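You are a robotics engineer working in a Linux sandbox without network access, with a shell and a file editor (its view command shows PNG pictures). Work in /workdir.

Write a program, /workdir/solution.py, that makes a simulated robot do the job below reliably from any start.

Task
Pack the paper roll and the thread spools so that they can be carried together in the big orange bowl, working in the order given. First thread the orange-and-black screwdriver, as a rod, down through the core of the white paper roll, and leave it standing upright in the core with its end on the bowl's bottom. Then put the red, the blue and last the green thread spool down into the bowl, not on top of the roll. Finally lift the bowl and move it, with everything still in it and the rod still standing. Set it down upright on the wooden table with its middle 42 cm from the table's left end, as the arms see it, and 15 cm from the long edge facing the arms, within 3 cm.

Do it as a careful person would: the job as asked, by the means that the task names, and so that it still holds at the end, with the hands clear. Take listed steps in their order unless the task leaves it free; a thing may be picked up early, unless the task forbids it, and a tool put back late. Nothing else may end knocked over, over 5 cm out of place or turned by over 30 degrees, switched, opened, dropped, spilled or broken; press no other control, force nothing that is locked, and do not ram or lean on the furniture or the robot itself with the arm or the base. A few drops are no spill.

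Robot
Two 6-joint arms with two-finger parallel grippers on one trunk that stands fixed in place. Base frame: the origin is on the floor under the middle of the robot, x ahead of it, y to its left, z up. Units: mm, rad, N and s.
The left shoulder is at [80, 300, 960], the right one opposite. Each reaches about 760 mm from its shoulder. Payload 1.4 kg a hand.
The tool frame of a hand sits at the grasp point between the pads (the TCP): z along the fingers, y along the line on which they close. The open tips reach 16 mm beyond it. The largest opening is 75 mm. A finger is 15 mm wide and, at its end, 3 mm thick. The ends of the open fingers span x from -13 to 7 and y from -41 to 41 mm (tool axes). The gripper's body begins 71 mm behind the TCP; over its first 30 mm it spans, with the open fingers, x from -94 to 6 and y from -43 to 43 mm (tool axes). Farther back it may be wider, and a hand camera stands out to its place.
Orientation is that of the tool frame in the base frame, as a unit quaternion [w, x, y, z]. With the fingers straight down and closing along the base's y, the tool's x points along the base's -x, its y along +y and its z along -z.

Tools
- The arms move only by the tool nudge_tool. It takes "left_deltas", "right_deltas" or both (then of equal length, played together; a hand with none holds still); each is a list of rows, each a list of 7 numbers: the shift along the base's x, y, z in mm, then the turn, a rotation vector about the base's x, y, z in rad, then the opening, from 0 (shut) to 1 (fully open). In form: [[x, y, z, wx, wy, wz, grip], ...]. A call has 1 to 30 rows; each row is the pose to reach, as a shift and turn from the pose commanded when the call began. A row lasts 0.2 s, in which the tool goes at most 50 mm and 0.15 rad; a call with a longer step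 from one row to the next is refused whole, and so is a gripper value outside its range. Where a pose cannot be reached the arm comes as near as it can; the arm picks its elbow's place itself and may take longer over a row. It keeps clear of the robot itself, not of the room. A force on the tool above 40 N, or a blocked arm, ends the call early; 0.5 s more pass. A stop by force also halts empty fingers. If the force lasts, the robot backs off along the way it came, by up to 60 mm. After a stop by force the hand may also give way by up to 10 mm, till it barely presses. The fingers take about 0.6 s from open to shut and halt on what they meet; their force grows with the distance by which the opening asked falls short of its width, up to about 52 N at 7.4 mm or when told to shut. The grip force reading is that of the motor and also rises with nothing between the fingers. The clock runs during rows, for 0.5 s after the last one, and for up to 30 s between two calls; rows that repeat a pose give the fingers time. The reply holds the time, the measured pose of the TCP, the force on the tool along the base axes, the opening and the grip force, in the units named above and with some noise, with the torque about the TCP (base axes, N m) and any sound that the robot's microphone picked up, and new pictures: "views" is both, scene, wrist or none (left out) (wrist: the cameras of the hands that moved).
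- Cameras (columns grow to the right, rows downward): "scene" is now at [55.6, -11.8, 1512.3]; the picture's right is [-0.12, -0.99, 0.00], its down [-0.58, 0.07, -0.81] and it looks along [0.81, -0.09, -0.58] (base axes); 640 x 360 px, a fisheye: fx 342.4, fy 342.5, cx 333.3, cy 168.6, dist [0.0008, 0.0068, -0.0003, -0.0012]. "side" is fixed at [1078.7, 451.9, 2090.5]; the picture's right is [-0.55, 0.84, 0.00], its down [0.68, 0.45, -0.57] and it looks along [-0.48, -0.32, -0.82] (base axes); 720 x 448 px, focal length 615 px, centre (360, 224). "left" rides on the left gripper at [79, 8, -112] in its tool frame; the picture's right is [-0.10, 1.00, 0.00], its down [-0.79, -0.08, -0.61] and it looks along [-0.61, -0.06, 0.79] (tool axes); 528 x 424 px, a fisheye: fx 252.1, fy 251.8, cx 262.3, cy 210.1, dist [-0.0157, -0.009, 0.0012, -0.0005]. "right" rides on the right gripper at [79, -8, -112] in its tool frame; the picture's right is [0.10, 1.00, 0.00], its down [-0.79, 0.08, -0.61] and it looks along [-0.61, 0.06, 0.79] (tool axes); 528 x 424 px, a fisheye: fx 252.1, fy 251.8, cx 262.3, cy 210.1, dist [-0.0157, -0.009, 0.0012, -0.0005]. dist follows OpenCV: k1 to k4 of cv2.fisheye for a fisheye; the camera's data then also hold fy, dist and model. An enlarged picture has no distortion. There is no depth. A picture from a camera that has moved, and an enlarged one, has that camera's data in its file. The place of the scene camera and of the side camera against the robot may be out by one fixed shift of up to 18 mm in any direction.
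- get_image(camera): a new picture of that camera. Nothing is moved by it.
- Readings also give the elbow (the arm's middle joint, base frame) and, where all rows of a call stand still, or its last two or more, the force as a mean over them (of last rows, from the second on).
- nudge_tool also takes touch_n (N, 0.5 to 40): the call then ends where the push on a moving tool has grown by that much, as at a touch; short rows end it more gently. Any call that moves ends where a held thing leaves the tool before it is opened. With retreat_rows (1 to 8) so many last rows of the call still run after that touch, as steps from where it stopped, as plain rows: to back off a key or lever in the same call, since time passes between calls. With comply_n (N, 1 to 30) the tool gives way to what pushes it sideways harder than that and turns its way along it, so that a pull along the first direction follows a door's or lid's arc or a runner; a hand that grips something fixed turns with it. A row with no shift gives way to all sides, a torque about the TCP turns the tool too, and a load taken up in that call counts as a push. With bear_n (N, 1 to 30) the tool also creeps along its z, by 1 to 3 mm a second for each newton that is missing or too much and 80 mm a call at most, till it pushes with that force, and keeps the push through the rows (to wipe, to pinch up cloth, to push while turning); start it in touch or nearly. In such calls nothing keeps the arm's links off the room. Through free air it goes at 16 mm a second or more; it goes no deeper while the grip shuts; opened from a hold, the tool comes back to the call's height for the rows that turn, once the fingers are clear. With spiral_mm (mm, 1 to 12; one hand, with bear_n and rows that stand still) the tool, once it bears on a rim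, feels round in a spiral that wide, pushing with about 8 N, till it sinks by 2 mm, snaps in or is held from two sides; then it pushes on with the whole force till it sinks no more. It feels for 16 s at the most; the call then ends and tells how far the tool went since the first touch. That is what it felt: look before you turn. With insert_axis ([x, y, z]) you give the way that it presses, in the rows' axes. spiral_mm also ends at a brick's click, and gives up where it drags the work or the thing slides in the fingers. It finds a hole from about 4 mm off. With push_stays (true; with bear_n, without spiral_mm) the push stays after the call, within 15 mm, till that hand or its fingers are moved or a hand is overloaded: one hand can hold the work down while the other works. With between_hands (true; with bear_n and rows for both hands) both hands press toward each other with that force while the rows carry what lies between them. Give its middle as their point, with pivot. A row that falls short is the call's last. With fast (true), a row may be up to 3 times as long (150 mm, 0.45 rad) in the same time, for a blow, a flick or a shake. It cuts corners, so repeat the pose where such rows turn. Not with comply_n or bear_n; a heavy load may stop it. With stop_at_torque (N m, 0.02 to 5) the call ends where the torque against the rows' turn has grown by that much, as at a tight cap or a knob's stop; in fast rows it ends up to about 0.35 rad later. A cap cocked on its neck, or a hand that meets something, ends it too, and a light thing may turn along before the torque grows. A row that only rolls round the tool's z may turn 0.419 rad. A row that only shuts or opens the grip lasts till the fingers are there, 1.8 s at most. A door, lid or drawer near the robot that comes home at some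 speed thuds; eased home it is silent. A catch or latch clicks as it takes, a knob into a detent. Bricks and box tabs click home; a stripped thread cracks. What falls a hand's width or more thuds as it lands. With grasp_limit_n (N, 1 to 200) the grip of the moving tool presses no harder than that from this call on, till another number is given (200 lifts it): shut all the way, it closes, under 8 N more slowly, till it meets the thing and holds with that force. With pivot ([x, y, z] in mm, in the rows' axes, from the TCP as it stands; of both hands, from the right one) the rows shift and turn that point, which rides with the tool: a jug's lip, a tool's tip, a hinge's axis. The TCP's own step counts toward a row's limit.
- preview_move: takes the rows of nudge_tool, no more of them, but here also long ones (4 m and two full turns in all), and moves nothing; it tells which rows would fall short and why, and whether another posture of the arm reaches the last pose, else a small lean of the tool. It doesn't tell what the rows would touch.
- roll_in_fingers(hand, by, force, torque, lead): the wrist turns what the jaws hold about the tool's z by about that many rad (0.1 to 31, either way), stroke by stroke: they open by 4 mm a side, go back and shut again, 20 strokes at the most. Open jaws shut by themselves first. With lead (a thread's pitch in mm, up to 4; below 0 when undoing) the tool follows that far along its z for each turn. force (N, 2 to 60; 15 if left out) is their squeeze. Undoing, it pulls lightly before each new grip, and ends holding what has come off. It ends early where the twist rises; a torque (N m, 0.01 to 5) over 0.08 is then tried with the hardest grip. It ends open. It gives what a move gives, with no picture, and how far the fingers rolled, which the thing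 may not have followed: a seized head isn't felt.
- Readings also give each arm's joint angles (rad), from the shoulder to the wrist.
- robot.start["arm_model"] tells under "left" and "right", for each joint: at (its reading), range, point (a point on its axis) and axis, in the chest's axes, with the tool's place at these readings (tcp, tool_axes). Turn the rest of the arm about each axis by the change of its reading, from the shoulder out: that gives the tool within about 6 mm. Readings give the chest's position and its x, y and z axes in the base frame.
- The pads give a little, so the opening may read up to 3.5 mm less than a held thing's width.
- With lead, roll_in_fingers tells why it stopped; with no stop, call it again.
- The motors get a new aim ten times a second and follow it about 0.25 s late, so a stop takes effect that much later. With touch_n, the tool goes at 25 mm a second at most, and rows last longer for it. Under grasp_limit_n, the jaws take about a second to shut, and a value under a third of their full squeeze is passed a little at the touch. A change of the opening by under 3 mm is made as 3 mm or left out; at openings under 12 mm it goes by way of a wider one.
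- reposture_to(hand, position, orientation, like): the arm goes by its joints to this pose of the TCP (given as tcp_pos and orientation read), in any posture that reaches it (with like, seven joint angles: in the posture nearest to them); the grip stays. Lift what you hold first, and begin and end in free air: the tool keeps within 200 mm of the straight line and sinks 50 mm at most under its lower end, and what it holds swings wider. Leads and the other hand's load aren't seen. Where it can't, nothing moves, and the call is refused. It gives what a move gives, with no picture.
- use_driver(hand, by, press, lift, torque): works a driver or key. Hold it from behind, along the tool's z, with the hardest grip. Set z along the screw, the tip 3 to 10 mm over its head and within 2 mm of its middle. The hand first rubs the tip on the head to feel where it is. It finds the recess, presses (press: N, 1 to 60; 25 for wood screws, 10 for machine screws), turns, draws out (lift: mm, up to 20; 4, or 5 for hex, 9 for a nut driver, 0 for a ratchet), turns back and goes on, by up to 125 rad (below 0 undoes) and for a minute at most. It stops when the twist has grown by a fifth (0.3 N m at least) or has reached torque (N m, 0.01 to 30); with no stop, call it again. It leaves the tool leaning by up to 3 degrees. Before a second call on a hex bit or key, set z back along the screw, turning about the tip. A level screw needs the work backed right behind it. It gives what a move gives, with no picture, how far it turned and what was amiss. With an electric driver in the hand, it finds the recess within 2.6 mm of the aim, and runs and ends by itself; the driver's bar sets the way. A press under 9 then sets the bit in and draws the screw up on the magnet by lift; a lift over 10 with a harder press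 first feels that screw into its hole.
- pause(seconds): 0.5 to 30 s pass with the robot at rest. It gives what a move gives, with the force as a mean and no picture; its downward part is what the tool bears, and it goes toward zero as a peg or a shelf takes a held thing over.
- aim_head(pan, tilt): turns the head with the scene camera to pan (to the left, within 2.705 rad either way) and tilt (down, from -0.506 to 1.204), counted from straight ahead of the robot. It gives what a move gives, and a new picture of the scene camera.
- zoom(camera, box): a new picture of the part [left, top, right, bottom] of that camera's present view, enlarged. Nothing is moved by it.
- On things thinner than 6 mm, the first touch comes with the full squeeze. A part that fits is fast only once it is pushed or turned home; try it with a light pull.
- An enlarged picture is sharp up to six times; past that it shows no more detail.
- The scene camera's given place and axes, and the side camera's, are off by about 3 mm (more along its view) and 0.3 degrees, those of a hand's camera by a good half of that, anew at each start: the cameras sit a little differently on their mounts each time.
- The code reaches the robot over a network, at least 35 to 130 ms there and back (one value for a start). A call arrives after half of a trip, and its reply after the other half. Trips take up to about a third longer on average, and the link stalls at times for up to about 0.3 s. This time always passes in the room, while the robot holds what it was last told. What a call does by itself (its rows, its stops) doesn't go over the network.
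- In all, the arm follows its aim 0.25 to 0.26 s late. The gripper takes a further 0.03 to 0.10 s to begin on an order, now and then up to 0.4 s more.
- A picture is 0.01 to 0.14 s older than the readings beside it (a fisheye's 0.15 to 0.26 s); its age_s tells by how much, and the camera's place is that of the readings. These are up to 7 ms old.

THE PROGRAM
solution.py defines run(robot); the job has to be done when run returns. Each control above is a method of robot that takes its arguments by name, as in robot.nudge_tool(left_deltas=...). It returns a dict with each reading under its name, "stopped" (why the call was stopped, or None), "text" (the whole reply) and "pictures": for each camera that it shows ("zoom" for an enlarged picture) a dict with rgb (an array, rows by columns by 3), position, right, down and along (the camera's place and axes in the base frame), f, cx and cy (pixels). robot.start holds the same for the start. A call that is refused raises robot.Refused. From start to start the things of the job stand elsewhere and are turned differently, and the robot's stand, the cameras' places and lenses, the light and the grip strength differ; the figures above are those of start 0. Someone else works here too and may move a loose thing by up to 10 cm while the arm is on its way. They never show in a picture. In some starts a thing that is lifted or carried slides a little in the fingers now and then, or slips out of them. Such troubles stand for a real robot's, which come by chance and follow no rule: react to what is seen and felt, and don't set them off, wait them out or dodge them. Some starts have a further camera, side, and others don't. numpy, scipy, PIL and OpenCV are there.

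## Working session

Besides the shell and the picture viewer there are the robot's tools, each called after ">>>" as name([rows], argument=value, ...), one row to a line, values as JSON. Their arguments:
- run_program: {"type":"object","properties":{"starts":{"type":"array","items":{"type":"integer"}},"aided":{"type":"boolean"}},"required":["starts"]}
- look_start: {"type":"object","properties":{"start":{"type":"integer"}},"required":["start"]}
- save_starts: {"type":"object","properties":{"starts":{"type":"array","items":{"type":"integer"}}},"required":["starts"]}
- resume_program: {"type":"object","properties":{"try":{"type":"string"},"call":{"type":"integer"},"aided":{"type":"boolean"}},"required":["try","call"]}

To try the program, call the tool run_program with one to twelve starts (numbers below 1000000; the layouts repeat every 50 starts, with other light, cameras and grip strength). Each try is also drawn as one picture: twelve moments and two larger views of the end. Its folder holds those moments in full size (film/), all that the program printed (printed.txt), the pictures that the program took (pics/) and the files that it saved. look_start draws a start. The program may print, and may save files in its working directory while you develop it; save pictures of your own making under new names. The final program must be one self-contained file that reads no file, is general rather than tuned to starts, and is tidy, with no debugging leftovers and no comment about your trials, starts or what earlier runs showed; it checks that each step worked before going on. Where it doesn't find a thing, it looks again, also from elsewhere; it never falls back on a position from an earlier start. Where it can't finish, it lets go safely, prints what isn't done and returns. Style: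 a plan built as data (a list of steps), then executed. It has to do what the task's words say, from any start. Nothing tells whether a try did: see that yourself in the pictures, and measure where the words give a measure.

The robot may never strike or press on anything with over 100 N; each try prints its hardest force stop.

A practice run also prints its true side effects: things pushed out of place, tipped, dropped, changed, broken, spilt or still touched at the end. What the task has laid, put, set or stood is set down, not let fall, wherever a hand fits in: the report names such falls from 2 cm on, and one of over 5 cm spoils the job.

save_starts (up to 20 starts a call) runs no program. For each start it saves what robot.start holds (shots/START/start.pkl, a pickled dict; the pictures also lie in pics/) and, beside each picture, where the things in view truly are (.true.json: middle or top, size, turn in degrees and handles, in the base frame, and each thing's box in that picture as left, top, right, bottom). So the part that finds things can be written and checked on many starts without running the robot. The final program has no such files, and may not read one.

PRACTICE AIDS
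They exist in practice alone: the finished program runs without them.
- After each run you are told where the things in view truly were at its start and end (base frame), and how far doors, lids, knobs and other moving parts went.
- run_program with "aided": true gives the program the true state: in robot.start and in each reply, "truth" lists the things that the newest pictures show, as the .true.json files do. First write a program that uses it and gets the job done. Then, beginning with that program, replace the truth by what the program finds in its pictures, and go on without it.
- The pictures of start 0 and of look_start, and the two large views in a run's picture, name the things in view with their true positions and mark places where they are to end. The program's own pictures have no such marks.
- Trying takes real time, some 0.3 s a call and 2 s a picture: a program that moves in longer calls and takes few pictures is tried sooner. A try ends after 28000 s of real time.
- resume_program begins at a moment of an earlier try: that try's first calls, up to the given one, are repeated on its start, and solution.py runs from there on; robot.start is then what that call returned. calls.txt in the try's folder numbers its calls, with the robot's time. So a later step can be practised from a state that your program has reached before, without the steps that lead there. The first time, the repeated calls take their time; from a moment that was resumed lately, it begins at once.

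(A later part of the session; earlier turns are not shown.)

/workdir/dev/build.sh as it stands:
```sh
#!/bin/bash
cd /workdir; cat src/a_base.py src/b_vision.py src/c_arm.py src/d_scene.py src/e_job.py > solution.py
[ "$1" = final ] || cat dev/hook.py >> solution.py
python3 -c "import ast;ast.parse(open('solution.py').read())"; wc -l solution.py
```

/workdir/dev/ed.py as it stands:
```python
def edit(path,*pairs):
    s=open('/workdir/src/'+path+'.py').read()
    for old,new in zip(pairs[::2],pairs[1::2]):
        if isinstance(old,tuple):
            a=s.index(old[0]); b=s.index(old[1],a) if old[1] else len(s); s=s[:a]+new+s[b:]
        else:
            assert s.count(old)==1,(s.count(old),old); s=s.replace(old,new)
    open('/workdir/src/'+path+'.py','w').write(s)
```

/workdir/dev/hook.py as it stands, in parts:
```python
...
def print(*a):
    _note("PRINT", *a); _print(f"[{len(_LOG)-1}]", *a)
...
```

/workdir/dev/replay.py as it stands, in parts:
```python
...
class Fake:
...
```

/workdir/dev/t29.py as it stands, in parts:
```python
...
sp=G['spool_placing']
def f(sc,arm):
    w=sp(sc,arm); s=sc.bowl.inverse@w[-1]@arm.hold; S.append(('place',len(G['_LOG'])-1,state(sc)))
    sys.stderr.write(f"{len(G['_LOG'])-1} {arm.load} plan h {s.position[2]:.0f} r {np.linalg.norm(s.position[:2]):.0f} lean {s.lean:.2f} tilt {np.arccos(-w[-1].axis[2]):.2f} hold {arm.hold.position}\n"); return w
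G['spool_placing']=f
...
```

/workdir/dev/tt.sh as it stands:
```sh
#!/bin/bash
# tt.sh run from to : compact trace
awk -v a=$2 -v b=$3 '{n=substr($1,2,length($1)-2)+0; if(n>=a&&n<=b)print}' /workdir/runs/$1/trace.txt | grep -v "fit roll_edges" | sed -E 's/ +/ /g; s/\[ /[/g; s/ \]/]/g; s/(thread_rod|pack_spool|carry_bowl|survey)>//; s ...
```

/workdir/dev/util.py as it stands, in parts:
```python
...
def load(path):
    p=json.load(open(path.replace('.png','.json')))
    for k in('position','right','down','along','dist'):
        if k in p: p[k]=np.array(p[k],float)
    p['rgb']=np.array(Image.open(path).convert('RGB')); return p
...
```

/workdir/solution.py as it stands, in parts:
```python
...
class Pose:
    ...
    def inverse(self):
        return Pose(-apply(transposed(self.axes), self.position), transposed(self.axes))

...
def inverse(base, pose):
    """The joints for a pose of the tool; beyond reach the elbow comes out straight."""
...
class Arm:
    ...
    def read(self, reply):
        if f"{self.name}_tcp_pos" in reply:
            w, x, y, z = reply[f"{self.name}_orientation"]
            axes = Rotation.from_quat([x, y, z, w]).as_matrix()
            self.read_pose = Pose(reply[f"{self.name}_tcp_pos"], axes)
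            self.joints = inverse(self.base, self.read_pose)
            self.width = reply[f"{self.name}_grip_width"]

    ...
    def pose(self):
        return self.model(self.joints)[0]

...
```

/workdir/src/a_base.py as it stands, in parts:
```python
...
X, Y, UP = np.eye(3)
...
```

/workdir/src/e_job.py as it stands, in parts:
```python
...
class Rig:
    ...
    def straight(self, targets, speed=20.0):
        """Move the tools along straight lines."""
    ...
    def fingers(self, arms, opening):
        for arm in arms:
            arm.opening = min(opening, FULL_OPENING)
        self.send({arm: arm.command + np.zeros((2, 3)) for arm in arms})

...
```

>>> run_program(starts=[74,76,79,80,81,86,88,101,106,112])

```text
start 74: the program ran to its end; ended at 411 s after 212 calls; force stops 0; side effects: none; picture: runs/031_start74/film.png
truly, at the start (base frame, mm): cross screwdriver middle [491.0, -366.0, 915.0], turned -164.0 degrees; mixbowl top [500.0, -183.0, 907.0], turned 90.0 degrees; red thread spool middle [597.0, 31.0, 922.0], turned -122.0 degrees; plastic bowl middle [500.0, -183.0, 951.0], turned 90.0 degrees; blue thread spool middle [511.0, 73.0, 922.0], turned 108.0 degrees; green thread spool middle [397.0, 253.0, 922.0], turned -6.0 degrees; table edge top [485.0, -550.0, 900.0], turned 90.0 degrees; whole milk bottle middle [690.0, -613.0, 994.0], turned -90.0 degrees; green mug middle [704.0, -481.0, 945.0], turned -110.0 degrees; water jug middle [718.0, 228.0, 980.0], turned -95.0 degrees; toilet roll middle [500.0, -183.0, 956.0], turned 90.0 degrees; lettuce leaf middle [700.0, 57.0, 915.0], turned 94.0 degrees; lid middle [690.0, -613.0, 1083.0], turned -90.0 degrees
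truly, at the end (base frame, mm): cross screwdriver middle [513.0, -7.0, 1007.0], turned -144.0 degrees; mixbowl top [502.0, -19.0, 907.0], turned 95.0 degrees; red thread spool middle [456.0, 29.0, 953.0], turned -152.0 degrees; plastic bowl middle [502.0, -19.0, 951.0], turned 95.0 degrees; blue thread spool middle [440.0, -40.0, 951.0], turned 103.0 degrees; green thread spool middle [473.0, -78.0, 952.0], turned -11.0 degrees; table edge top [485.0, -550.0, 900.0], turned 90.0 degrees; lid middle [690.0, -613.0, 1083.0], turned -90.0 degrees
truly, parts that move: frother button slides from 0 (shut) to 3 (open) mm: -0 at the start, -0 to -0 on the way, -0 at the end; spinner lid turns from 0 (shut) to 100 (open) degrees: -0 at the start, -0 to -0 on the way, -0 at the end; spinner crank turns from 0 (shut) to 360 (open) degrees: -0 at the start, -0 to -0 on the way, -0 at the end; spinner basket turns from 0 (shut) to 360 (open) degrees: 0 at the start, 0 to 0 on the way, 0 at the end
[212] Done.

start 76: the program ran to its end; ended at 399 s after 209 calls; force stops 0; side effects: green thread spool was let fall 2 cm into its place; picture: runs/031_start76/film.png
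truly, at the start (base frame, mm): cross screwdriver middle [476.0, -367.0, 915.0], turned 142.0 degrees; mixbowl top [550.0, -151.0, 907.0], turned 90.0 degrees; red thread spool middle [615.0, 63.0, 922.0], turned 94.0 degrees; plastic bowl middle [550.0, -151.0, 951.0], turned 90.0 degrees; blue thread spool middle [446.0, 78.0, 922.0], turned -77.0 degrees; green thread spool middle [471.0, 238.0, 922.0], turned -148.0 degrees; table edge top [535.0, -500.0, 900.0], turned 90.0 degrees; whole milk bottle middle [740.0, -581.0, 994.0], turned -90.0 degrees
truly, at the end (base frame, mm): cross screwdriver middle [561.0, 17.0, 1007.0], turned 149.0 degrees; mixbowl top [549.0, 28.0, 907.0], turned 91.0 degrees; red thread spool middle [497.0, 71.0, 953.0], turned 86.0 degrees; plastic bowl middle [549.0, 28.0, 951.0], turned 91.0 degrees; blue thread spool middle [486.0, 11.0, 951.0], turned -56.0 degrees; green thread spool middle [521.0, -32.0, 951.0], turned -138.0 degrees; table edge top [535.0, -500.0, 900.0], turned 90.0 degrees
[209] Done.

start 79: the program ran to its end; ended at 362 s after 190 calls; force stops 0; side effects: none; picture: runs/031_start79/film.png
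truly, at the start (base frame, mm): cross screwdriver middle [442.0, -309.0, 915.0], turned 60.0 degrees; mixbowl top [565.0, -100.0, 907.0], turned 90.0 degrees; red thread spool middle [620.0, 117.0, 922.0], turned -146.0 degrees; plastic bowl middle [565.0, -100.0, 951.0], turned 90.0 degrees; blue thread spool middle [513.0, 181.0, 922.0], turned -46.0 degrees; green thread spool middle [445.0, 165.0, 922.0], turned 57.0 degrees; table edge top [485.0, -500.0, 900.0], turned 90.0 degrees; whole milk bottle middle [755.0, -530.0, 994.0], turned -90.0 degrees
truly, at the end (base frame, mm): cross screwdriver middle [514.0, 32.0, 1007.0], turned -130.0 degrees; red thread spool middle [449.0, 72.0, 953.0], turned -154.0 degrees; plastic bowl middle [502.0, 29.0, 951.0], turned 90.0 degrees; blue thread spool middle [436.0, 39.0, 953.0], turned 5.0 degrees; green thread spool middle [451.0, -13.0, 952.0], turned 61.0 degrees; table edge top [485.0, -500.0, 900.0], turned 90.0 degrees
truly, parts that move: spinner lid turns from 0 (shut) to 100 (open) degrees: -0 at the start, -0 to -0 on the way, -0 at the end; spinner basket turns from 0 (shut) to 360 (open) degrees: 0 at the start, 0 to 0 on the way, 0 at the end; spinner crank turns from 0 (shut) to 360 (open) degrees: -0 at the start, -0 to -0 on the way, -0 at the end
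[68] put the red spool into the bowl: it is no longer where it was
[77] put the red spool into the bowl: it is no longer where it was
[190] Done.

start 80: the program ran to its end; ended at 397 s after 203 calls; force stops 0; side effects: none; picture: runs/031_start80/film.png
truly, at the start (base frame, mm): cross screwdriver middle [558.0, -315.0, 915.0], turned -151.0 degrees; mixbowl top [550.0, -89.0, 907.0], turned 90.0 degrees; red thread spool middle [649.0, 360.0, 922.0], turned 23.0 degrees; plastic bowl middle [550.0, -89.0, 951.0], turned 90.0 degrees; blue thread spool middle [446.0, 248.0, 922.0], turned -24.0 degrees; green thread spool middle [519.0, 188.0, 922.0], turned -110.0 degrees; table edge top [535.0, -450.0, 900.0], turned 90.0 degrees; toilet roll middle [550.0, -89.0, 956.0], turned 90.0 degrees
truly, at the end (base frame, mm): cross screwdriver middle [562.0, 86.0, 1007.0], turned -127.0 degrees; mixbowl top [550.0, 80.0, 907.0], turned 94.0 degrees; red thread spool middle [496.0, 118.0, 951.0], turned -2.0 degrees; plastic bowl middle [550.0, 80.0, 951.0], turned 94.0 degrees; blue thread spool middle [484.0, 78.0, 953.0], turned 42.0 degrees; green thread spool middle [492.0, 47.0, 954.0], turned -140.0 degrees; table edge top [535.0, -450.0, 900.0], turned 90.0 degrees
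truly, parts that move: frother button slides from 0 (shut) to 3 (open) mm: -0 at the start, -0 to -0 on the way, -0 at the end
[203] Done.

start 81: the program ran to its end; ended at 468 s after 237 calls; force stops 0; side effects: none; picture: runs/031_start81/film.png
truly, at the start (base frame, mm): cross screwdriver middle [587.0, -358.0, 915.0], turned 163.0 degrees; mixbowl top [581.0, -100.0, 907.0], turned 90.0 degrees; red thread spool middle [611.0, 161.0, 922.0], turned -80.0 degrees; plastic bowl middle [581.0, -100.0, 951.0], turned 90.0 degrees; blue thread spool middle [677.0, 82.0, 922.0], turned 125.0 degrees; green thread spool middle [504.0, 308.0, 922.0], turned 34.0 degrees; table edge top [535.0, -500.0, 900.0], turned 90.0 degrees; toilet roll middle [581.0, -100.0, 956.0], turned 90.0 degrees
truly, at the end (base frame, mm): cross screwdriver middle [569.0, 31.0, 1006.0], turned -149.0 degrees; mixbowl top [549.0, 26.0, 907.0], turned 89.0 degrees; red thread spool middle [497.0, 69.0, 952.0], turned -122.0 degrees; plastic bowl middle [549.0, 26.0, 951.0], turned 89.0 degrees; blue thread spool middle [524.0, 89.0, 954.0], turned 71.0 degrees; green thread spool middle [485.0, 6.0, 952.0], turned 95.0 degrees; table edge top [535.0, -500.0, 900.0], turned 90.0 degrees
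truly, parts that move: frother button slides from 0 (shut) to 3 (open) mm: -0 at the start, -0 to -0 on the way, -0 at the end; spinner lid turns from 0 (shut) to 100 (open) degrees: -0 at the start, -0 to -0 on the way, -0 at the end; spinner crank turns from 0 (shut) to 360 (open) degrees: -0 at the start, -0 to -0 on the way, -0 at the end; spinner basket turns from 0 (shut) to 360 (open) degrees: 0 at the start, 0 to 0 on the way, 0 at the end
[44] stand the screwdriver in the roll's core: stopped in row 10 (right hand): the held thing left the tool; the commanded pose is now the measured one
[100] put the red spool into the bowl: it is no longer where it was
[237] Done.

start 86: the program ran to its end; ended at 402 s after 211 calls; force stops 0; side effects: none; picture: runs/031_start86/film.png
truly, at the start (base frame, mm): cross screwdriver middle [557.0, -477.0, 915.0], turned -9.0 degrees; mixbowl top [550.0, -146.0, 907.0], turned 90.0 degrees; red thread spool middle [553.0, 207.0, 922.0], turned 81.0 degrees; plastic bowl middle [550.0, -146.0, 951.0], turned 90.0 degrees; blue thread spool middle [460.0, 45.0, 922.0], turned 146.0 degrees; green thread spool middle [443.0, 252.0, 922.0], turned -14.0 degrees; table edge top [535.0, -500.0, 900.0], turned 90.0 degrees; whole milk bottle middle [740.0, -576.0, 994.0], turned -90.0 degrees
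truly, at the end (base frame, mm): cross screwdriver middle [529.0, 35.0, 1007.0], turned 36.0 degrees; mixbowl top [545.0, 32.0, 907.0], turned 91.0 degrees; red thread spool middle [508.0, 86.0, 951.0], turned 111.0 degrees; plastic bowl middle [545.0, 32.0, 951.0], turned 91.0 degrees; blue thread spool middle [483.0, 56.0, 953.0], turned -131.0 degrees; green thread spool middle [482.0, 12.0, 952.0], turned -56.0 degrees; table edge top [535.0, -500.0, 900.0], turned 90.0 degrees
[211] Done.

start 88: the program ran to its end; ended at 455 s after 230 calls; force stops 0; side effects: none; picture: runs/031_start88/film.png
truly, at the start (base frame, mm): cross screwdriver middle [518.0, -443.0, 915.0], turned -60.0 degrees; mixbowl top [550.0, -118.0, 907.0], turned 90.0 degrees; red thread spool middle [620.0, 280.0, 922.0], turned -68.0 degrees; plastic bowl middle [550.0, -118.0, 951.0], turned 90.0 degrees; blue thread spool middle [618.0, 206.0, 922.0], turned -7.0 degrees; green thread spool middle [444.0, 39.0, 922.0], turned -44.0 degrees; table edge top [535.0, -450.0, 900.0], turned 90.0 degrees; whole milk bottle middle [740.0, -548.0, 994.0], turned -90.0 degrees
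truly, at the end (base frame, mm): cross screwdriver middle [559.0, 88.0, 1007.0], turned -143.0 degrees; mixbowl top [549.0, 84.0, 907.0], turned 91.0 degrees; red thread spool middle [497.0, 125.0, 952.0], turned -88.0 degrees; plastic bowl middle [549.0, 84.0, 951.0], turned 91.0 degrees; blue thread spool middle [529.0, 149.0, 955.0], turned -44.0 degrees; green thread spool middle [485.0, 65.0, 952.0], turned -20.0 degrees; table edge top [535.0, -450.0, 900.0], turned 90.0 degrees
[145] put the green spool into the bowl: it is no longer where it was
[195] carry the bowl to its place: the bowl has slid in the fingers
[230] Done.

start 101: the program ran to its end; ended at 522 s after 264 calls; force stops 0; side effects: none; picture: runs/031_start101/film.png
truly, at the start (base frame, mm): cross screwdriver middle [552.0, -313.0, 915.0], turned 170.0 degrees; mixbowl top [611.0, -100.0, 907.0], turned 90.0 degrees; red thread spool middle [661.0, 257.0, 922.0], turned -95.0 degrees; plastic bowl middle [611.0, -100.0, 951.0], turned 90.0 degrees; blue thread spool middle [504.0, 59.0, 922.0], turned -5.0 degrees; green thread spool middle [441.0, 236.0, 922.0], turned -124.0 degrees; table edge top [535.0, -500.0, 900.0], turned 90.0 degrees; toilet roll middle [611.0, -100.0, 956.0], turned 90.0 degrees
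truly, at the end (base frame, mm): cross screwdriver middle [565.0, 42.0, 1007.0], turned -162.0 degrees; mixbowl top [552.0, 35.0, 907.0], turned 84.0 degrees; red thread spool middle [519.0, 93.0, 939.0], turned -63.0 degrees; plastic bowl middle [552.0, 35.0, 951.0], turned 84.0 degrees; blue thread spool middle [486.0, 25.0, 952.0], turned 8.0 degrees; green thread spool middle [517.0, -22.0, 951.0], turned -113.0 degrees; table edge top [535.0, -500.0, 900.0], turned 90.0 degrees
truly, parts that move: frother button slides from 0 (shut) to 3 (open) mm: -0 at the start, -0 to -0 on the way, -0 at the end
[42] stand the screwdriver in the roll's core: stopped in row 6 (right hand): the held thing left the tool; the commanded pose is now the measured one
[55] stand the screwdriver in the roll's core: stopped in row 5 (right hand): the held thing left the tool; the commanded pose is now the measured one
[69] stand the screwdriver in the roll's core: stopped in row 6 (right hand): the held thing left the tool; the commanded pose is now the measured one
[226] carry the bowl to its place: stopped in row 8 (left hand): the held thing left the tool; the commanded pose is now the measured one
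[264] Done.

start 106: the program ran to its end; ended at 456 s after 231 calls; force stops 0; side effects: none; picture: runs/031_start106/film.png
truly, at the start (base frame, mm): cross screwdriver middle [488.0, -328.0, 915.0], turned 176.0 degrees; mixbowl top [550.0, -149.0, 907.0], turned 90.0 degrees; red thread spool middle [515.0, 227.0, 922.0], turned -91.0 degrees; plastic bowl middle [550.0, -149.0, 951.0], turned 90.0 degrees; blue thread spool middle [563.0, 167.0, 922.0], turned 99.0 degrees; green thread spool middle [509.0, 277.0, 922.0], turned 31.0 degrees; table edge top [535.0, -500.0, 900.0], turned 90.0 degrees; toilet roll middle [550.0, -149.0, 956.0], turned 90.0 degrees
truly, at the end (base frame, mm): cross screwdriver middle [560.0, 20.0, 1008.0], turned 134.0 degrees; mixbowl top [549.0, 28.0, 907.0], turned 91.0 degrees; red thread spool middle [500.0, 74.0, 953.0], turned 173.0 degrees; plastic bowl middle [549.0, 28.0, 951.0], turned 91.0 degrees; blue thread spool middle [485.0, 13.0, 951.0], turned 64.0 degrees; green thread spool middle [515.0, -28.0, 952.0], turned 132.0 degrees; table edge top [535.0, -500.0, 900.0], turned 90.0 degrees
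[91] put the red spool into the bowl: it is no longer where it was
[231] Done.

start 112: the program ran to its end; ended at 473 s after 242 calls; force stops 0; side effects: none; picture: runs/031_start112/film.png
truly, at the start (base frame, mm): cross screwdriver middle [477.0, -384.0, 915.0], turned -132.0 degrees; mixbowl top [533.0, -150.0, 907.0], turned 90.0 degrees; red thread spool middle [658.0, 237.0, 922.0], turned -2.0 degrees; plastic bowl middle [533.0, -150.0, 951.0], turned 90.0 degrees; blue thread spool middle [470.0, 87.0, 922.0], turned 48.0 degrees; green thread spool middle [513.0, 206.0, 922.0], turned -37.0 degrees; table edge top [485.0, -550.0, 900.0], turned 90.0 degrees; whole milk bottle middle [723.0, -580.0, 994.0], turned -90.0 degrees; green mug middle [737.0, -448.0, 945.0], turned -110.0 degrees
truly, at the end (base frame, mm): cross screwdriver middle [489.0, -4.0, 1006.0], turned -8.0 degrees; mixbowl top [505.0, -17.0, 907.0], turned 88.0 degrees; red thread spool middle [477.0, 44.0, 952.0], turned -42.0 degrees; plastic bowl middle [505.0, -17.0, 951.0], turned 88.0 degrees; blue thread spool middle [444.0, 10.0, 953.0], turned 112.0 degrees; green thread spool middle [453.0, -59.0, 952.0], turned -50.0 degrees; table edge top [485.0, -550.0, 900.0], turned 90.0 degrees
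truly, parts that move: spinner lid turns from 0 (shut) to 100 (open) degrees: -0 at the start, -0 to -0 on the way, -0 at the end; spinner basket turns from 0 (shut) to 360 (open) degrees: 0 at the start, 0 to 0 on the way, 0 at the end; spinner crank turns from 0 (shut) to 360 (open) degrees: -0 at the start, -0 to -0 on the way, -0 at the end
[44] stand the screwdriver in the roll's core: stopped in row 5 (right hand): the held thing left the tool; the commanded pose is now the measured one
[58] stand the screwdriver in the roll's core: stopped in row 6 (right hand): the held thing left the tool; the commanded pose is now the measured one
[242] Done.
```

```bash
cd /workdir && cat > dev/t34.py <<'EOF'
import sys,pickle,types,io,contextlib,cv2,numpy as np
sys.path.insert(0,'/workdir/dev'); import replay as R
run=sys.argv[1]
L=pickle.load(open(run+'/log.pkl','rb')); M=types.ModuleType('sol'); sys.modules['sol']=M; G=M.__dict__
exec(compile(open(run+'/solution.py').read(),'sol','exec'),G); G['_KEEP']=True
class Sink:
    def append(s,f): pass
G['_FITS']=Sink(); G['_pack']=lambda r:None
np.set_printoptions(precision=1,suppress=True)
pi=G['pinched']; fi=G['Rig'].fingers
def g(self,arms,op):
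    r=fi(self,arms,op); a=arms[0]
    if op==0 and len(arms)==1 and 'screwdriver' in self.scene.loose:
        n=len(G['_LOG'])-1; h=a.pose.inverse@self.scene.loose['screwdriver']; nx=L[n+1][2]
        sys.stderr.write(f"{run[5:]} {n} hold {h.position} axis {np.round(h.axis,2).tolist()} side {a.pose.axes[2,1]:.2f} w {a.width} F {L[n][2][a.name+'_gripper_force']} -> w {nx[a.name+'_grip_width']} {'SLIP' if nx['stopped'] else ''}\n")
    return r
G['Rig'].fingers=g
def stop(*a,**k): raise R.End()
G['Job'].insert_rod_=G['Job'].insert_rod
G['Job'].pack_spool=stop
try:
    with contextlib.redirect_stdout(io.StringIO()): G['run'](R.Fake(L,400))
except R.End: pass
EOF
(ls -d runs/031_start* runs/030_start* runs/029_start* | OMP_NUM_THREADS=1 timeout 560 xargs -P2 -I{} sh -c 'python3 dev/t34.py {} > /tmp/h/$(basename {}).g 2>&1'); cat /tmp/h/*.g
```

```text
029_start50 42 hold [-2.9  1.   6.5] axis [-0.92, 0.01, 0.39] side 0.00 w 32.6 F 51.7 -> w 32.6 
029_start50 64 hold [-6.6  0.5  6. ] axis [-0.88, 0.01, -0.48] side -0.11 w 33.1 F 51.9 -> w 33.1 
029_start51 42 hold [-1.9  0.4  6.7] axis [-0.92, -0.0, 0.4] side 0.00 w 32.6 F 52.2 -> w 32.6 
029_start51 62 hold [-6.2  0.8  4.3] axis [-0.88, -0.0, -0.48] side 0.10 w 32.0 F 52.0 -> w 32.0 
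029_start52 42 hold [-9.   0.7  8.4] axis [0.88, -0.0, 0.48] side 0.30 w 33.0 F 60.0 -> w 33.0 
029_start52 63 hold [-4.4  0.2  5.7] axis [-0.88, -0.01, -0.48] side -0.10 w 31.9 F 60.1 -> w 31.9 
029_start53 44 hold [-3.4 -0.2  6.2] axis [-0.98, -0.01, 0.21] side 0.00 w 32.8 F 60.1 -> w 32.8 
029_start53 64 hold [-4.3 -0.6  3.4] axis [-0.88, -0.0, -0.48] side 0.01 w 32.4 F 59.6 -> w 32.4 
029_start54 43 hold [-4.  -0.2  2.9] axis [0.99, 0.0, -0.1] side 0.00 w 32.8 F 56.8 -> w 32.8 
029_start54 63 hold [-2.4  1.1  0.8] axis [-0.88, 0.0, -0.48] side -0.00 w 32.5 F 57.0 -> w 32.5 
029_start55 44 hold [-3.8  0.9  3.5] axis [-0.88, -0.01, -0.48] side -0.10 w 33.0 F 57.4 -> w 0.0 SLIP
029_start55 60 hold [-4.3 -0.7  2.1] axis [-0.88, -0.0, -0.48] side -0.00 w 33.0 F 58.3 -> w 33.0 
029_start56 43 hold [-2.2  0.5  4.4] axis [-0.99, 0.0, 0.1] side -0.00 w 32.7 F 60.0 -> w 32.7 
029_start56 64 hold [-6.7  1.6  8.8] axis [-0.92, 0.0, -0.4] side -0.11 w 33.3 F 60.0 -> w 33.3 
029_start56 92 hold [-7.   0.2  6.1] axis [-0.88, 0.0, -0.48] side -0.11 w 33.0 F 59.8 -> w 33.0 
029_start57 50 hold [-3.6 -0.5  7.7] axis [0.98, -0.0, -0.21] side 0.00 w 32.7 F 53.6 -> w 32.4 
029_start57 71 hold [-5.6  2.2  3.1] axis [-0.87, 0.0, -0.49] side -0.01 w 33.0 F 52.9 -> w 32.7 
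029_start58 43 hold [-1.4  0.9  6.2] axis [-0.92, -0.0, 0.4] side -0.00 w 32.7 F 51.4 -> w 32.7 
029_start58 65 hold [-5.8  1.2  8. ] axis [-0.88, 0.01, -0.48] side -0.12 w 33.4 F 50.6 -> w 33.4 
029_start59 44 hold [-5.7 -0.7  4.1] axis [-0.82, -0.0, -0.57] side 0.00 w 31.7 F 53.8 -> w 31.7 
029_start60 42 hold [-2.5  0.3  5.3] axis [-0.95, -0.01, 0.3] side -0.00 w 32.9 F 57.7 -> w 32.9 
029_start60 62 hold [-4.3 -0.7  5.4] axis [-0.88, 0.01, -0.48] side 0.10 w 32.0 F 57.8 -> w 32.0 
029_start61 48 hold [-4.1  0.8  4.6] axis [-1.0, -0.0, 0.1] side 0.00 w 32.6 F 57.4 -> w 32.6 
029_start61 70 hold [-6.9  0.7  7.6] axis [-0.88, -0.0, -0.48] side -0.10 w 33.5 F 57.0 -> w 33.5 
030_start62 43 hold [-3.   1.   6.4] axis [-0.88, 0.0, 0.47] side -0.00 w 32.5 F 49.7 -> w 0.0 SLIP
030_start62 70 hold [0.1 2.6 5.8] axis [-0.82, 0.0, 0.57] side -0.01 w 32.5 F 50.1 -> w 32.5 
030_start62 97 hold [-7.2  0.4  8.3] axis [-0.88, 0.0, -0.48] side 0.20 w 31.6 F 49.9 -> w 0.0 SLIP
030_start62 112 hold [-5.7  1.6  5.6] axis [0.95, -0.0, 0.3] side -0.01 w 32.5 F 50.1 -> w 0.0 SLIP
030_start62 126 hold [-3.3 -0.   7.3] axis [-0.98, 0.0, -0.2] side 0.11 w 33.2 F 49.8 -> w 33.2 
030_start62 146 hold [-4.9 -2.2  4.1] axis [-0.88, 0.01, -0.48] side 0.01 w 31.9 F 50.1 -> w 31.9 
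030_start63 42 hold [-3.9  0.  10.5] axis [-1.0, -0.0, -0.09] side 0.30 w 32.0 F 58.4 -> w 32.0 
030_start63 65 hold [-3.7  0.4  2.4] axis [-0.88, -0.0, -0.48] side -0.01 w 32.8 F 57.7 -> w 32.8 
030_start64 49 hold [-4.  -1.3  7.7] axis [-0.99, 0.0, 0.11] side 0.10 w 32.0 F 51.7 -> w 32.0 
030_start64 69 hold [-3.8 -0.2  2.6] axis [-0.88, -0.0, -0.48] side -0.01 w 32.8 F 52.0 -> w 32.8 
030_start65 42 hold [-3.7  0.5  4.2] axis [-0.99, 0.0, 0.1] side 0.00 w 32.7 F 50.8 -> w 32.7 
030_start65 62 hold [-4.6  0.2  2.3] axis [-0.87, 0.01, -0.49] side -0.00 w 32.6 F 50.8 -> w 32.2 
030_start66 43 hold [-4.8  8.4  3.2] axis [-0.88, -0.01, -0.48] side 0.08 w 31.4 F 55.6 -> w 31.4 
030_start67 45 hold [-3.3 -0.9  0.7] axis [-0.88, 0.0, -0.48] side 0.01 w 32.5 F 59.9 -> w 32.5 
030_start68 42 hold [-3.   0.3  0.9] axis [0.92, 0.0, 0.39] side 0.00 w 32.5 F 56.0 -> w 32.5 
030_start68 64 hold [-3.9 -1.4  1. ] axis [-0.82, 0.01, -0.57] side 0.01 w 31.9 F 56.0 -> w 31.3 
030_start69 43 hold [-3.   1.1  4.2] axis [0.96, -0.0, -0.29] side 0.00 w 32.8 F 52.1 -> w 32.8 
030_start69 64 hold [-4.1  1.6  3.9] axis [-0.88, 0.0, -0.48] side -0.01 w 32.8 F 52.0 -> w 32.8 
030_start70 43 hold [-6.8 -2.  11.7] axis [-0.92, 0.0, -0.39] side 0.21 w 31.3 F 53.4 -> w 31.3 
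030_start71 43 hold [-2.3  1.5  4.8] axis [0.69, -0.0, -0.72] side -0.01 w 32.6 F 52.2 -> w 32.6 
030_start71 64 hold [-4.6  0.7  4.1] axis [-0.88, -0.0, -0.48] side -0.00 w 32.4 F 51.7 -> w 32.4 
030_start72 42 hold [-4.3 -1.8  8.7] axis [0.98, -0.0, -0.2] side 0.21 w 33.3 F 51.2 -> w 33.3 
030_start72 63 hold [-5.1 -0.6  3.9] axis [-0.88, 0.0, -0.48] side -0.00 w 32.7 F 50.8 -> w 32.7 
030_start73 42 hold [-0.4  0.5  8.5] axis [-0.91, -0.0, 0.42] side 0.11 w 31.7 F 57.2 -> w 31.7 
030_start73 64 hold [-5.9  0.6  6.7] axis [-0.88, -0.01, -0.48] side -0.20 w 33.3 F 56.9 -> w 33.3 
031_start101 41 hold [-0.2 -1.   7.8] axis [-0.92, -0.0, 0.4] side 0.00 w 32.7 F 51.8 -> w 0.0 SLIP
031_start101 54 hold [-0.8 -1.   8.4] axis [-0.92, 0.0, 0.4] side 0.00 w 32.7 F 51.8 -> w 0.0 SLIP
031_start101 68 hold [0.7 1.1 6.9] axis [-0.76, 0.0, 0.65] side -0.01 w 32.7 F 51.7 -> w 0.0 SLIP
031_start101 82 hold [-0.4 -1.5 10.9] axis [-0.92, -0.0, 0.39] side 0.11 w 31.9 F 51.4 -> w 31.9 
031_start101 102 hold [-7.   0.8  6.5] axis [-0.88, 0.0, -0.48] side 0.10 w 32.1 F 52.0 -> w 32.1 
031_start106 43 hold [-2.8  0.9  4.7] axis [-0.99, 0.01, 0.11] side -0.01 w 32.7 F 60.2 -> w 32.7 
031_start106 63 hold [-7.6 -2.5 10.8] axis [-0.83, 0.0, -0.56] side 0.22 w 33.4 F 60.2 -> w 33.4 
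031_start112 43 hold [-1.6  0.5  6.1] axis [-0.88, 0.0, 0.48] side 0.00 w 32.8 F 50.0 -> w 0.0 SLIP
031_start112 57 hold [-1.  -0.1  8.9] axis [-0.92, -0.0, 0.39] side 0.10 w 33.2 F 50.2 -> w 0.0 SLIP
031_start112 71 hold [-1.7  0.3  9.7] axis [-0.96, 0.01, 0.29] side 0.10 w 31.7 F 50.0 -> w 31.7 
031_start112 92 hold [-2.7  0.6  2.7] axis [-0.88, 0.0, -0.48] side -0.00 w 32.8 F 49.8 -> w 32.8 
031_start74 50 hold [-2.7 -0.2  8.9] axis [-0.98, 0.01, 0.2] side 0.10 w 31.9 F 59.0 -> w 31.9 
031_start74 72 hold [-4.5 -0.1  3.5] axis [-0.82, 0.0, -0.57] side -0.00 w 32.1 F 58.9 -> w 32.1 
031_start76 43 hold [-3.9  0.2  4.8] axis [-1.0, -0.0, 0.1] side 0.00 w 32.8 F 60.0 -> w 32.8 
031_start76 64 hold [-5.7 -0.7  6.7] axis [-0.88, 0.0, -0.48] side -0.20 w 33.5 F 60.3 -> w 33.5 
031_start79 43 hold [-4.3 -0.9  2.9] axis [-0.88, 0.01, -0.48] side 0.01 w 32.6 F 53.3 -> w 32.6 
031_start80 43 hold [ 1.6 -0.2  6.8] axis [-0.87, -0.0, 0.49] side -0.00 w 32.7 F 56.9 -> w 32.7 
031_start80 65 hold [-4.8 -0.   5. ] axis [-0.92, -0.0, -0.39] side -0.10 w 33.2 F 56.7 -> w 33.2 
031_start81 42 hold [0.2 0.2 6.3] axis [-0.82, -0.0, 0.57] side -0.01 w 32.8 F 52.7 -> w 32.8 
031_start81 56 hold [-1.7  1.2  6.7] axis [-0.87, -0.0, 0.5] side 0.01 w 32.6 F 53.0 -> w 32.6 
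031_start81 75 hold [-5.1  0.1  4.7] axis [-0.87, 0.0, -0.48] side 0.09 w 33.3 F 53.0 -> w 33.3 
031_start86 43 hold [-2.5  0.8  6. ] axis [0.88, -0.01, -0.48] side -0.00 w 32.8 F 53.2 -> w 31.3 
031_start86 63 hold [-4.4 -2.5  4. ] axis [-0.87, 0.0, -0.49] side 0.01 w 32.0 F 52.6 -> w 32.0 
031_start88 43 hold [-3.   0.6  4.2] axis [0.88, -0.0, -0.48] side -0.00 w 32.7 F 53.6 -> w 32.7 
031_start88 64 hold [-3.5  0.7  1.4] axis [-0.88, 0.0, -0.48] side 0.00 w 32.4 F 53.4 -> w 32.4 
```

```bash
cd /workdir && grep -h "left the tool\|slid" runs/0*/printed.txt | sed 's/^\[[0-9]*\] //; s/; the commanded.*//' | sort | uniq -c | sort -rn; grep -c "left the tool\|slid" runs/029*/printed.txt runs/03*/printed.txt | grep -v ':0'
```

```text
      7 stand the screwdriver in the roll's core: stopped in row 6 (right hand): the held thing left the tool
      6 carry the bowl to its place: the bowl has slid in the fingers
      3 stand the screwdriver in the roll's core: stopped in row 5 (right hand): the held thing left the tool
      2 carry the bowl to its place: stopped in row 8 (left hand): the held thing left the tool
      1 stand the screwdriver in the roll's core: stopped in row 27 (right hand): the held thing left the tool
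      1 stand the screwdriver in the roll's core: stopped in row 15 (right hand): the held thing left the tool
      1 stand the screwdriver in the roll's core: stopped in row 10 (right hand): the held thing left the tool
      1 put the red spool into the bowl: stopped in row 6 (left hand): the held thing left the tool
      1 carry the bowl to its place: the move was stopped: stopped in row 7 (left hand): the held thing left the tool
      1 carry the bowl to its place: stopped in row 8 (right hand): the held thing left the tool
      1 carry the bowl to its place: stopped in row 6 (right hand): the held thing left the tool
      1 carry the bowl to its place: stopped in row 4 (left hand): the held thing left the tool
runs/029_start51/printed.txt:1
runs/029_start52/printed.txt:1
runs/029_start55/printed.txt:1
runs/029_start56/printed.txt:1
runs/029_start58/printed.txt:1
runs/030_start62/printed.txt:4
runs/030_start73/printed.txt:1
runs/031_start101/printed.txt:4
runs/031_start112/printed.txt:2
runs/031_start81/printed.txt:1
runs/031_start88/printed.txt:1
```

```bash
cd /workdir && sed -i 's/def f(sc,arm):/def f(sc,arm,hold,width):/; s/w=sp(sc,arm); s=sc.bowl.inverse@w\[-1\]@arm.hold/w=sp(sc,arm,hold,width); s=sc.bowl.inverse@w[-1]@hold/; s/{arm.load} plan/{arm.name}:{arm.load} plan/; s/hold {arm.hold.position}/hold {hold.position}/; s/if 30<op<40 and a.name==.left. and a.hold and len(arms)==1/if 30<op<40 and a.hold and len(arms)==1/' dev/t29.py && (ls -d runs/031_start* | OMP_NUM_THREADS=1 timeout 560 xargs -P2 -I{} sh -c 'python3 dev/t29.py {} 400 > /tmp/h/$(basename {}).txt 2>&1'); cat /tmp/h/031_start76.txt;  for f in /tmp/h/031*.txt; do echo $(basename $f) $(grep -B1 released $f | grep -v '^--' | awk '/plan/{printf "%s p%s(t%s)",substr($2,1,1),$5,$11} /released/{printf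 " %s | ",$3}'); done
```

```text
86 left:None plan h 64 r 73 lean 0.07 tilt 0.73 hold [12.1  0.  19.2]
95 left:red plan h 72 r 71 lean 0.03 tilt 0.77 hold [ 8.  -0.  16.2]
98 left:red plan h 72 r 70 lean 0.00 tilt 0.81 hold [ 8.3  1.3 15.9]
   released at 72
118 left:None plan h 74 r 73 lean 0.05 tilt 0.85 hold [12.1  0.  19.2]
118 right:None plan h 56 r 71 lean 0.03 tilt 0.57 hold [ 9.2  0.  21.7]
128 right:blue plan h 54 r 70 lean 0.01 tilt 0.61 hold [12.1 -0.  23.7]
131 right:blue plan h 56 r 71 lean 0.01 tilt 0.61 hold [11.2  0.1 19.3]
   released at 57
146 left:None plan h 74 r 73 lean 0.05 tilt 0.85 hold [12.1 -0.  19.2]
146 right:None plan h 66 r 73 lean 0.23 tilt 0.77 hold [14.5  0.  16.3]
155 right:green plan h 74 r 73 lean 0.25 tilt 0.73 hold [ 6.   0.  13.9]
158 right:green plan h 84 r 76 lean 0.28 tilt 0.85 hold [ 4.  -0.3 13.6]
161 right:green plan h 68 r 73 lean 0.25 tilt 0.57 hold [ 3.8 -0.5  8.4]
164 right:green plan h 70 r 73 lean 0.26 tilt 0.57 hold [ 3.4 -0.6  8.6]
   released at 78
031_start101.txt 79 | 74 | 66 | l p64(t0.77) 63 | r p64(t0.61) 61 | r p64(t0.73) 64 | 33 | 8 |
031_start106.txt l p62(t0.73) 63 | r p68(t0.65) 69 | r p60(t0.57) 60 |
031_start112.txt 66 | 77 | l p66(t0.77) 67 | l p72(t0.81) 72 | r p66(t0.73) 71 |
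031_start74.txt l p72(t0.73) 70 | r p60(t0.61) 61 | r p66(t0.65) 71 |
031_start76.txt l p72(t0.81) 72 | r p56(t0.61) 57 | r p70(t0.57) 78 |
031_start79.txt l p64(t0.65) 65 | l p70(t0.77) 68 | r p62(t0.57) 63 |
031_start80.txt l p60(t0.69) 58 | l p66(t0.73) 66 | r p60(t0.85) 62 |
031_start81.txt 86 | l p62(t0.73) 62 | l p72(t0.85) 75 | r p70(t0.69) 70 |
031_start86.txt l p64(t0.73) 63 | l p72(t0.85) 70 | r p70(t0.85) 70 |
031_start88.txt l p58(t0.69) 58 | l p72(t0.81) 74 | r p60(t0.77) 65 |
```

```bash
cd /workdir && dev/tt.sh 031_start76 86 96 200; dev/tt.sh 031_start76 146 172 200; python3 - <<'EOF'
import glob,re,numpy as np
M=[]
for f in sorted(glob.glob('/workdir/runs/029_*/trace.txt')+glob.glob('/workdir/runs/03*/trace.txt')):
    L=open(f).read().split('\n')
    for i,l in enumerate(L):
        if 'pack_spool>take>fingers' in l:
            m=re.search(r'miss \[(.*?)\]',L[i-1]); 
            if m: M.append([float(x) for x in m.group(1).split()])
M=np.array(M); print(len(M)); print(np.percentile(M,[2,10,25,50,75,90,98],axis=0).round(1))
EOF
```

```text
[86] look_around>outlooks zoom scene 
[87] take>travel l:29 p[617.4 74.1 990.2] F[2.6 -1.4 2.7] w56.2 
[88] take zoom left 
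[88] fit spool_edges 0.81 moved [-2. -3.6 2.8] at [621.2 67. 923.6]
[89] take>descend l:6 p[615.5 70. 961.8] F[-3.9 1.6 -0.5] w56.2 miss [-0.4 -1.3 -1.5] 
[90] take zoom left 
[90] fit spool_edges 0.94 moved [-0.3 -0.6 0.6] at [621. 66.6 923.7]
[91] take>descend l:3 p[615.4 72.1 950.] F[1.3 -0.6 0.5] w56.2 miss [-0.1 1.4 0.1] 
[92] take>descend l:3 p[615.2 69.5 940.] F[3.2 -1.3 1.6] w56.2 miss [-0.2 -1.3 0.2] 
[93] take>descend l:2 p[615.3 71.8 928.7] F[2.1 -1.2 0.4] w56.2 miss [-0. 1. -5.1] 
[94] take>fingers l:2 p[615.5 72. 928.8] F[1.6 -1. 0.2] w28.1 
[95] take l:6 p[616.5 70.8 982.3] F[2.5 -0.6 -1.6] w28.1 miss [0.4 -1. -6.] 
[96] put_in_gap>travel l:12 p[494.9 -86.3 1062.3] F[1.6 -1.3 1.2] w28.1 
[146] look_around>outlooks zoom scene 
[147] take>travel r:30 p[518.9 65.3 1102.] F[-8. -6.9 -4.2] w56.2 
[148] take>travel r:13 p[462.7 236.9 1006.] F[-3.6 -4.7 -2.5] w56.2 
[149] take zoom right 
[149] fit spool_edges 1.00 moved [-2.5 3.7 8.7] at [476.7 244. 923.8]
[150] take>descend r:5 p[467. 240.8 986.5] F[-4.4 -7.1 -1.6] w56.2 miss [1.4 0.4 1.1] 
[151] take zoom right 
[151] fit spool_edges 0.98 moved [1.6 -2.3 0.4] at [477.5 242.3 923.9]
[152] take>descend r:4 p[468.1 240.6 974.6] F[-2.3 -4.3 0.2] w56.2 miss [0.7 2.4 3.4] 
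[153] take>descend r:4 p[465.5 236.3 945.5] F[4.8 6.9 0.] w56.2 miss [-2.2 -2.2 -15.6] 
[154] take>fingers r:2 p[466.6 236.4 946.9] F[4.5 7.4 0.3] w28.8 
[155] take r:6 p[467. 234.8 1009.5] F[-1.8 -3. -2.] w28.4 miss [0.9 -0.9 2.4] 
[156] put_in_gap>travel r:22 p[503.3 -215.3 1075.8] F[5. -0.3 3.7] w28.4 
[157] put_in_gap>sight_bowl>sees_bowl get_image right 
[157] fit edges 0.85 moved [0.3 -2.9 -3.] at [557.3 -145.2 901.2]
[158] put_in_gap zoom right 
[158] fit spool_edges 0.67 moved [1.1 0.8 3.] at [511.2 -205.1 1065.1]
[158] fit spool_edges 0.82 moved [-0.9 -1.5 -2.6] at [511.1 -205.1 1063.6]
[159] put_in_gap>travel r:3 p[492.2 -212.3 1064.] F[3. 0.2 0.5] w28.4 
[160] put_in_gap>sight_bowl>sees_bowl get_image right 
[160] fit edges 0.84 moved [0.5 -0.7 -0.4] at [557.3 -145.2 901.2]
[161] put_in_gap zoom right 
[161] fit spool_edges 0.68 moved [0.2 0.1 0.1] at [501.5 -201.6 1052.1]
[161] fit spool_edges 0.89 moved [2.2 1.9 1.5] at [498.8 -204.5 1055.6]
[162] put_in_gap>travel r:7 p[517.1 -220.4 1062.3] F[-6.8 0.3 -3.] w28.4 
[163] put_in_gap>sight_bowl>sees_bowl get_image right 
[163] fit edges 0.83 moved [-1.4 0.4 -1.5] at [557.2 -145.1 901.3]
[164] put_in_gap zoom right 
[164] fit spool_edges 0.82 moved [0.3 0.5 0.1] at [523.2 -215. 1053.9]
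[164] fit spool_edges 0.73 moved [-1.6 -3.2 -2.4] at [524.6 -212.4 1049.5]
[165] put_in_gap>travel r:3 p[510. -216.9 1055.] F[6.6 0.2 3.2] w28.4 
[166] put_in_gap>descend r:4 p[507.5 -216.8 1037.1] F[8.4 -0.2 3.5] w28.4 miss [-1.4 0.2 1.] 
[167] put_in_gap>descend r:5 p[509.7 -217.7 1016.7] F[5.6 0.7 1.4] w28.4 miss [0.8 -0.7 0.6] 
[168] put_in_gap>descend r:4 p[509.3 -216.5 1002.] F[5.9 0.3 2.6] w28.4 miss [0.4 0.5 1.9] 
[169] put_in_gap>descend r:4 p[512.1 -214.5 995.1] F[6.3 -0.3 4.3] w28.4 miss [1.3 -0.6 6.8] 
[170] put_in_gap>descend r:4 p[514.3 -212.6 987.9] F[-2.1 -1.9 3.2] w28.4 miss [2.2 -0.7 7.7] 
[171] put_in_gap>descend r:3 p[514.6 -212.2 987.7] F[-5.6 -1.7 -1.9] w28.4 miss [0.3 0.4 -8.] 
[172] put_in_gap>fingers r:2 p[513. -211.8 987.1] F[-4.6 -2. -0.7] w36.7 
106
[[ -1.7  -1.6 -12.8]
 [ -1.2  -1.   -5.8]
 [ -0.7  -0.7  -1.9]
 [ -0.1  -0.    0.4]
 [  0.3   0.4   1.5]
 [  0.7   1.    2.8]
 [  1.3   1.3   4.5]]
```

```bash
cd /workdir && python3 - <<'EOF'
import sys; sys.path.insert(0,'/workdir/dev')
from ed import edit
edit('e_job','''        self.fingers([arm], 0)
        arm.load, arm.hold, arm.grasp = name,''','''        for _ in range(2):
            if arm.pose.position[2] < grasp.position[2] - MOST_SAG:
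                self.straight({arm: grasp + -UP}, 6)
        self.fingers([arm], 0)
        arm.load, arm.hold, arm.grasp = name,''',
'''AIM_NEARER =''','''MOST_SAG = 3.0          # of the fingers below a grasp
AIM_NEARER =''')
EOF
dev/build.sh
```

```text
2097 solution.py
```

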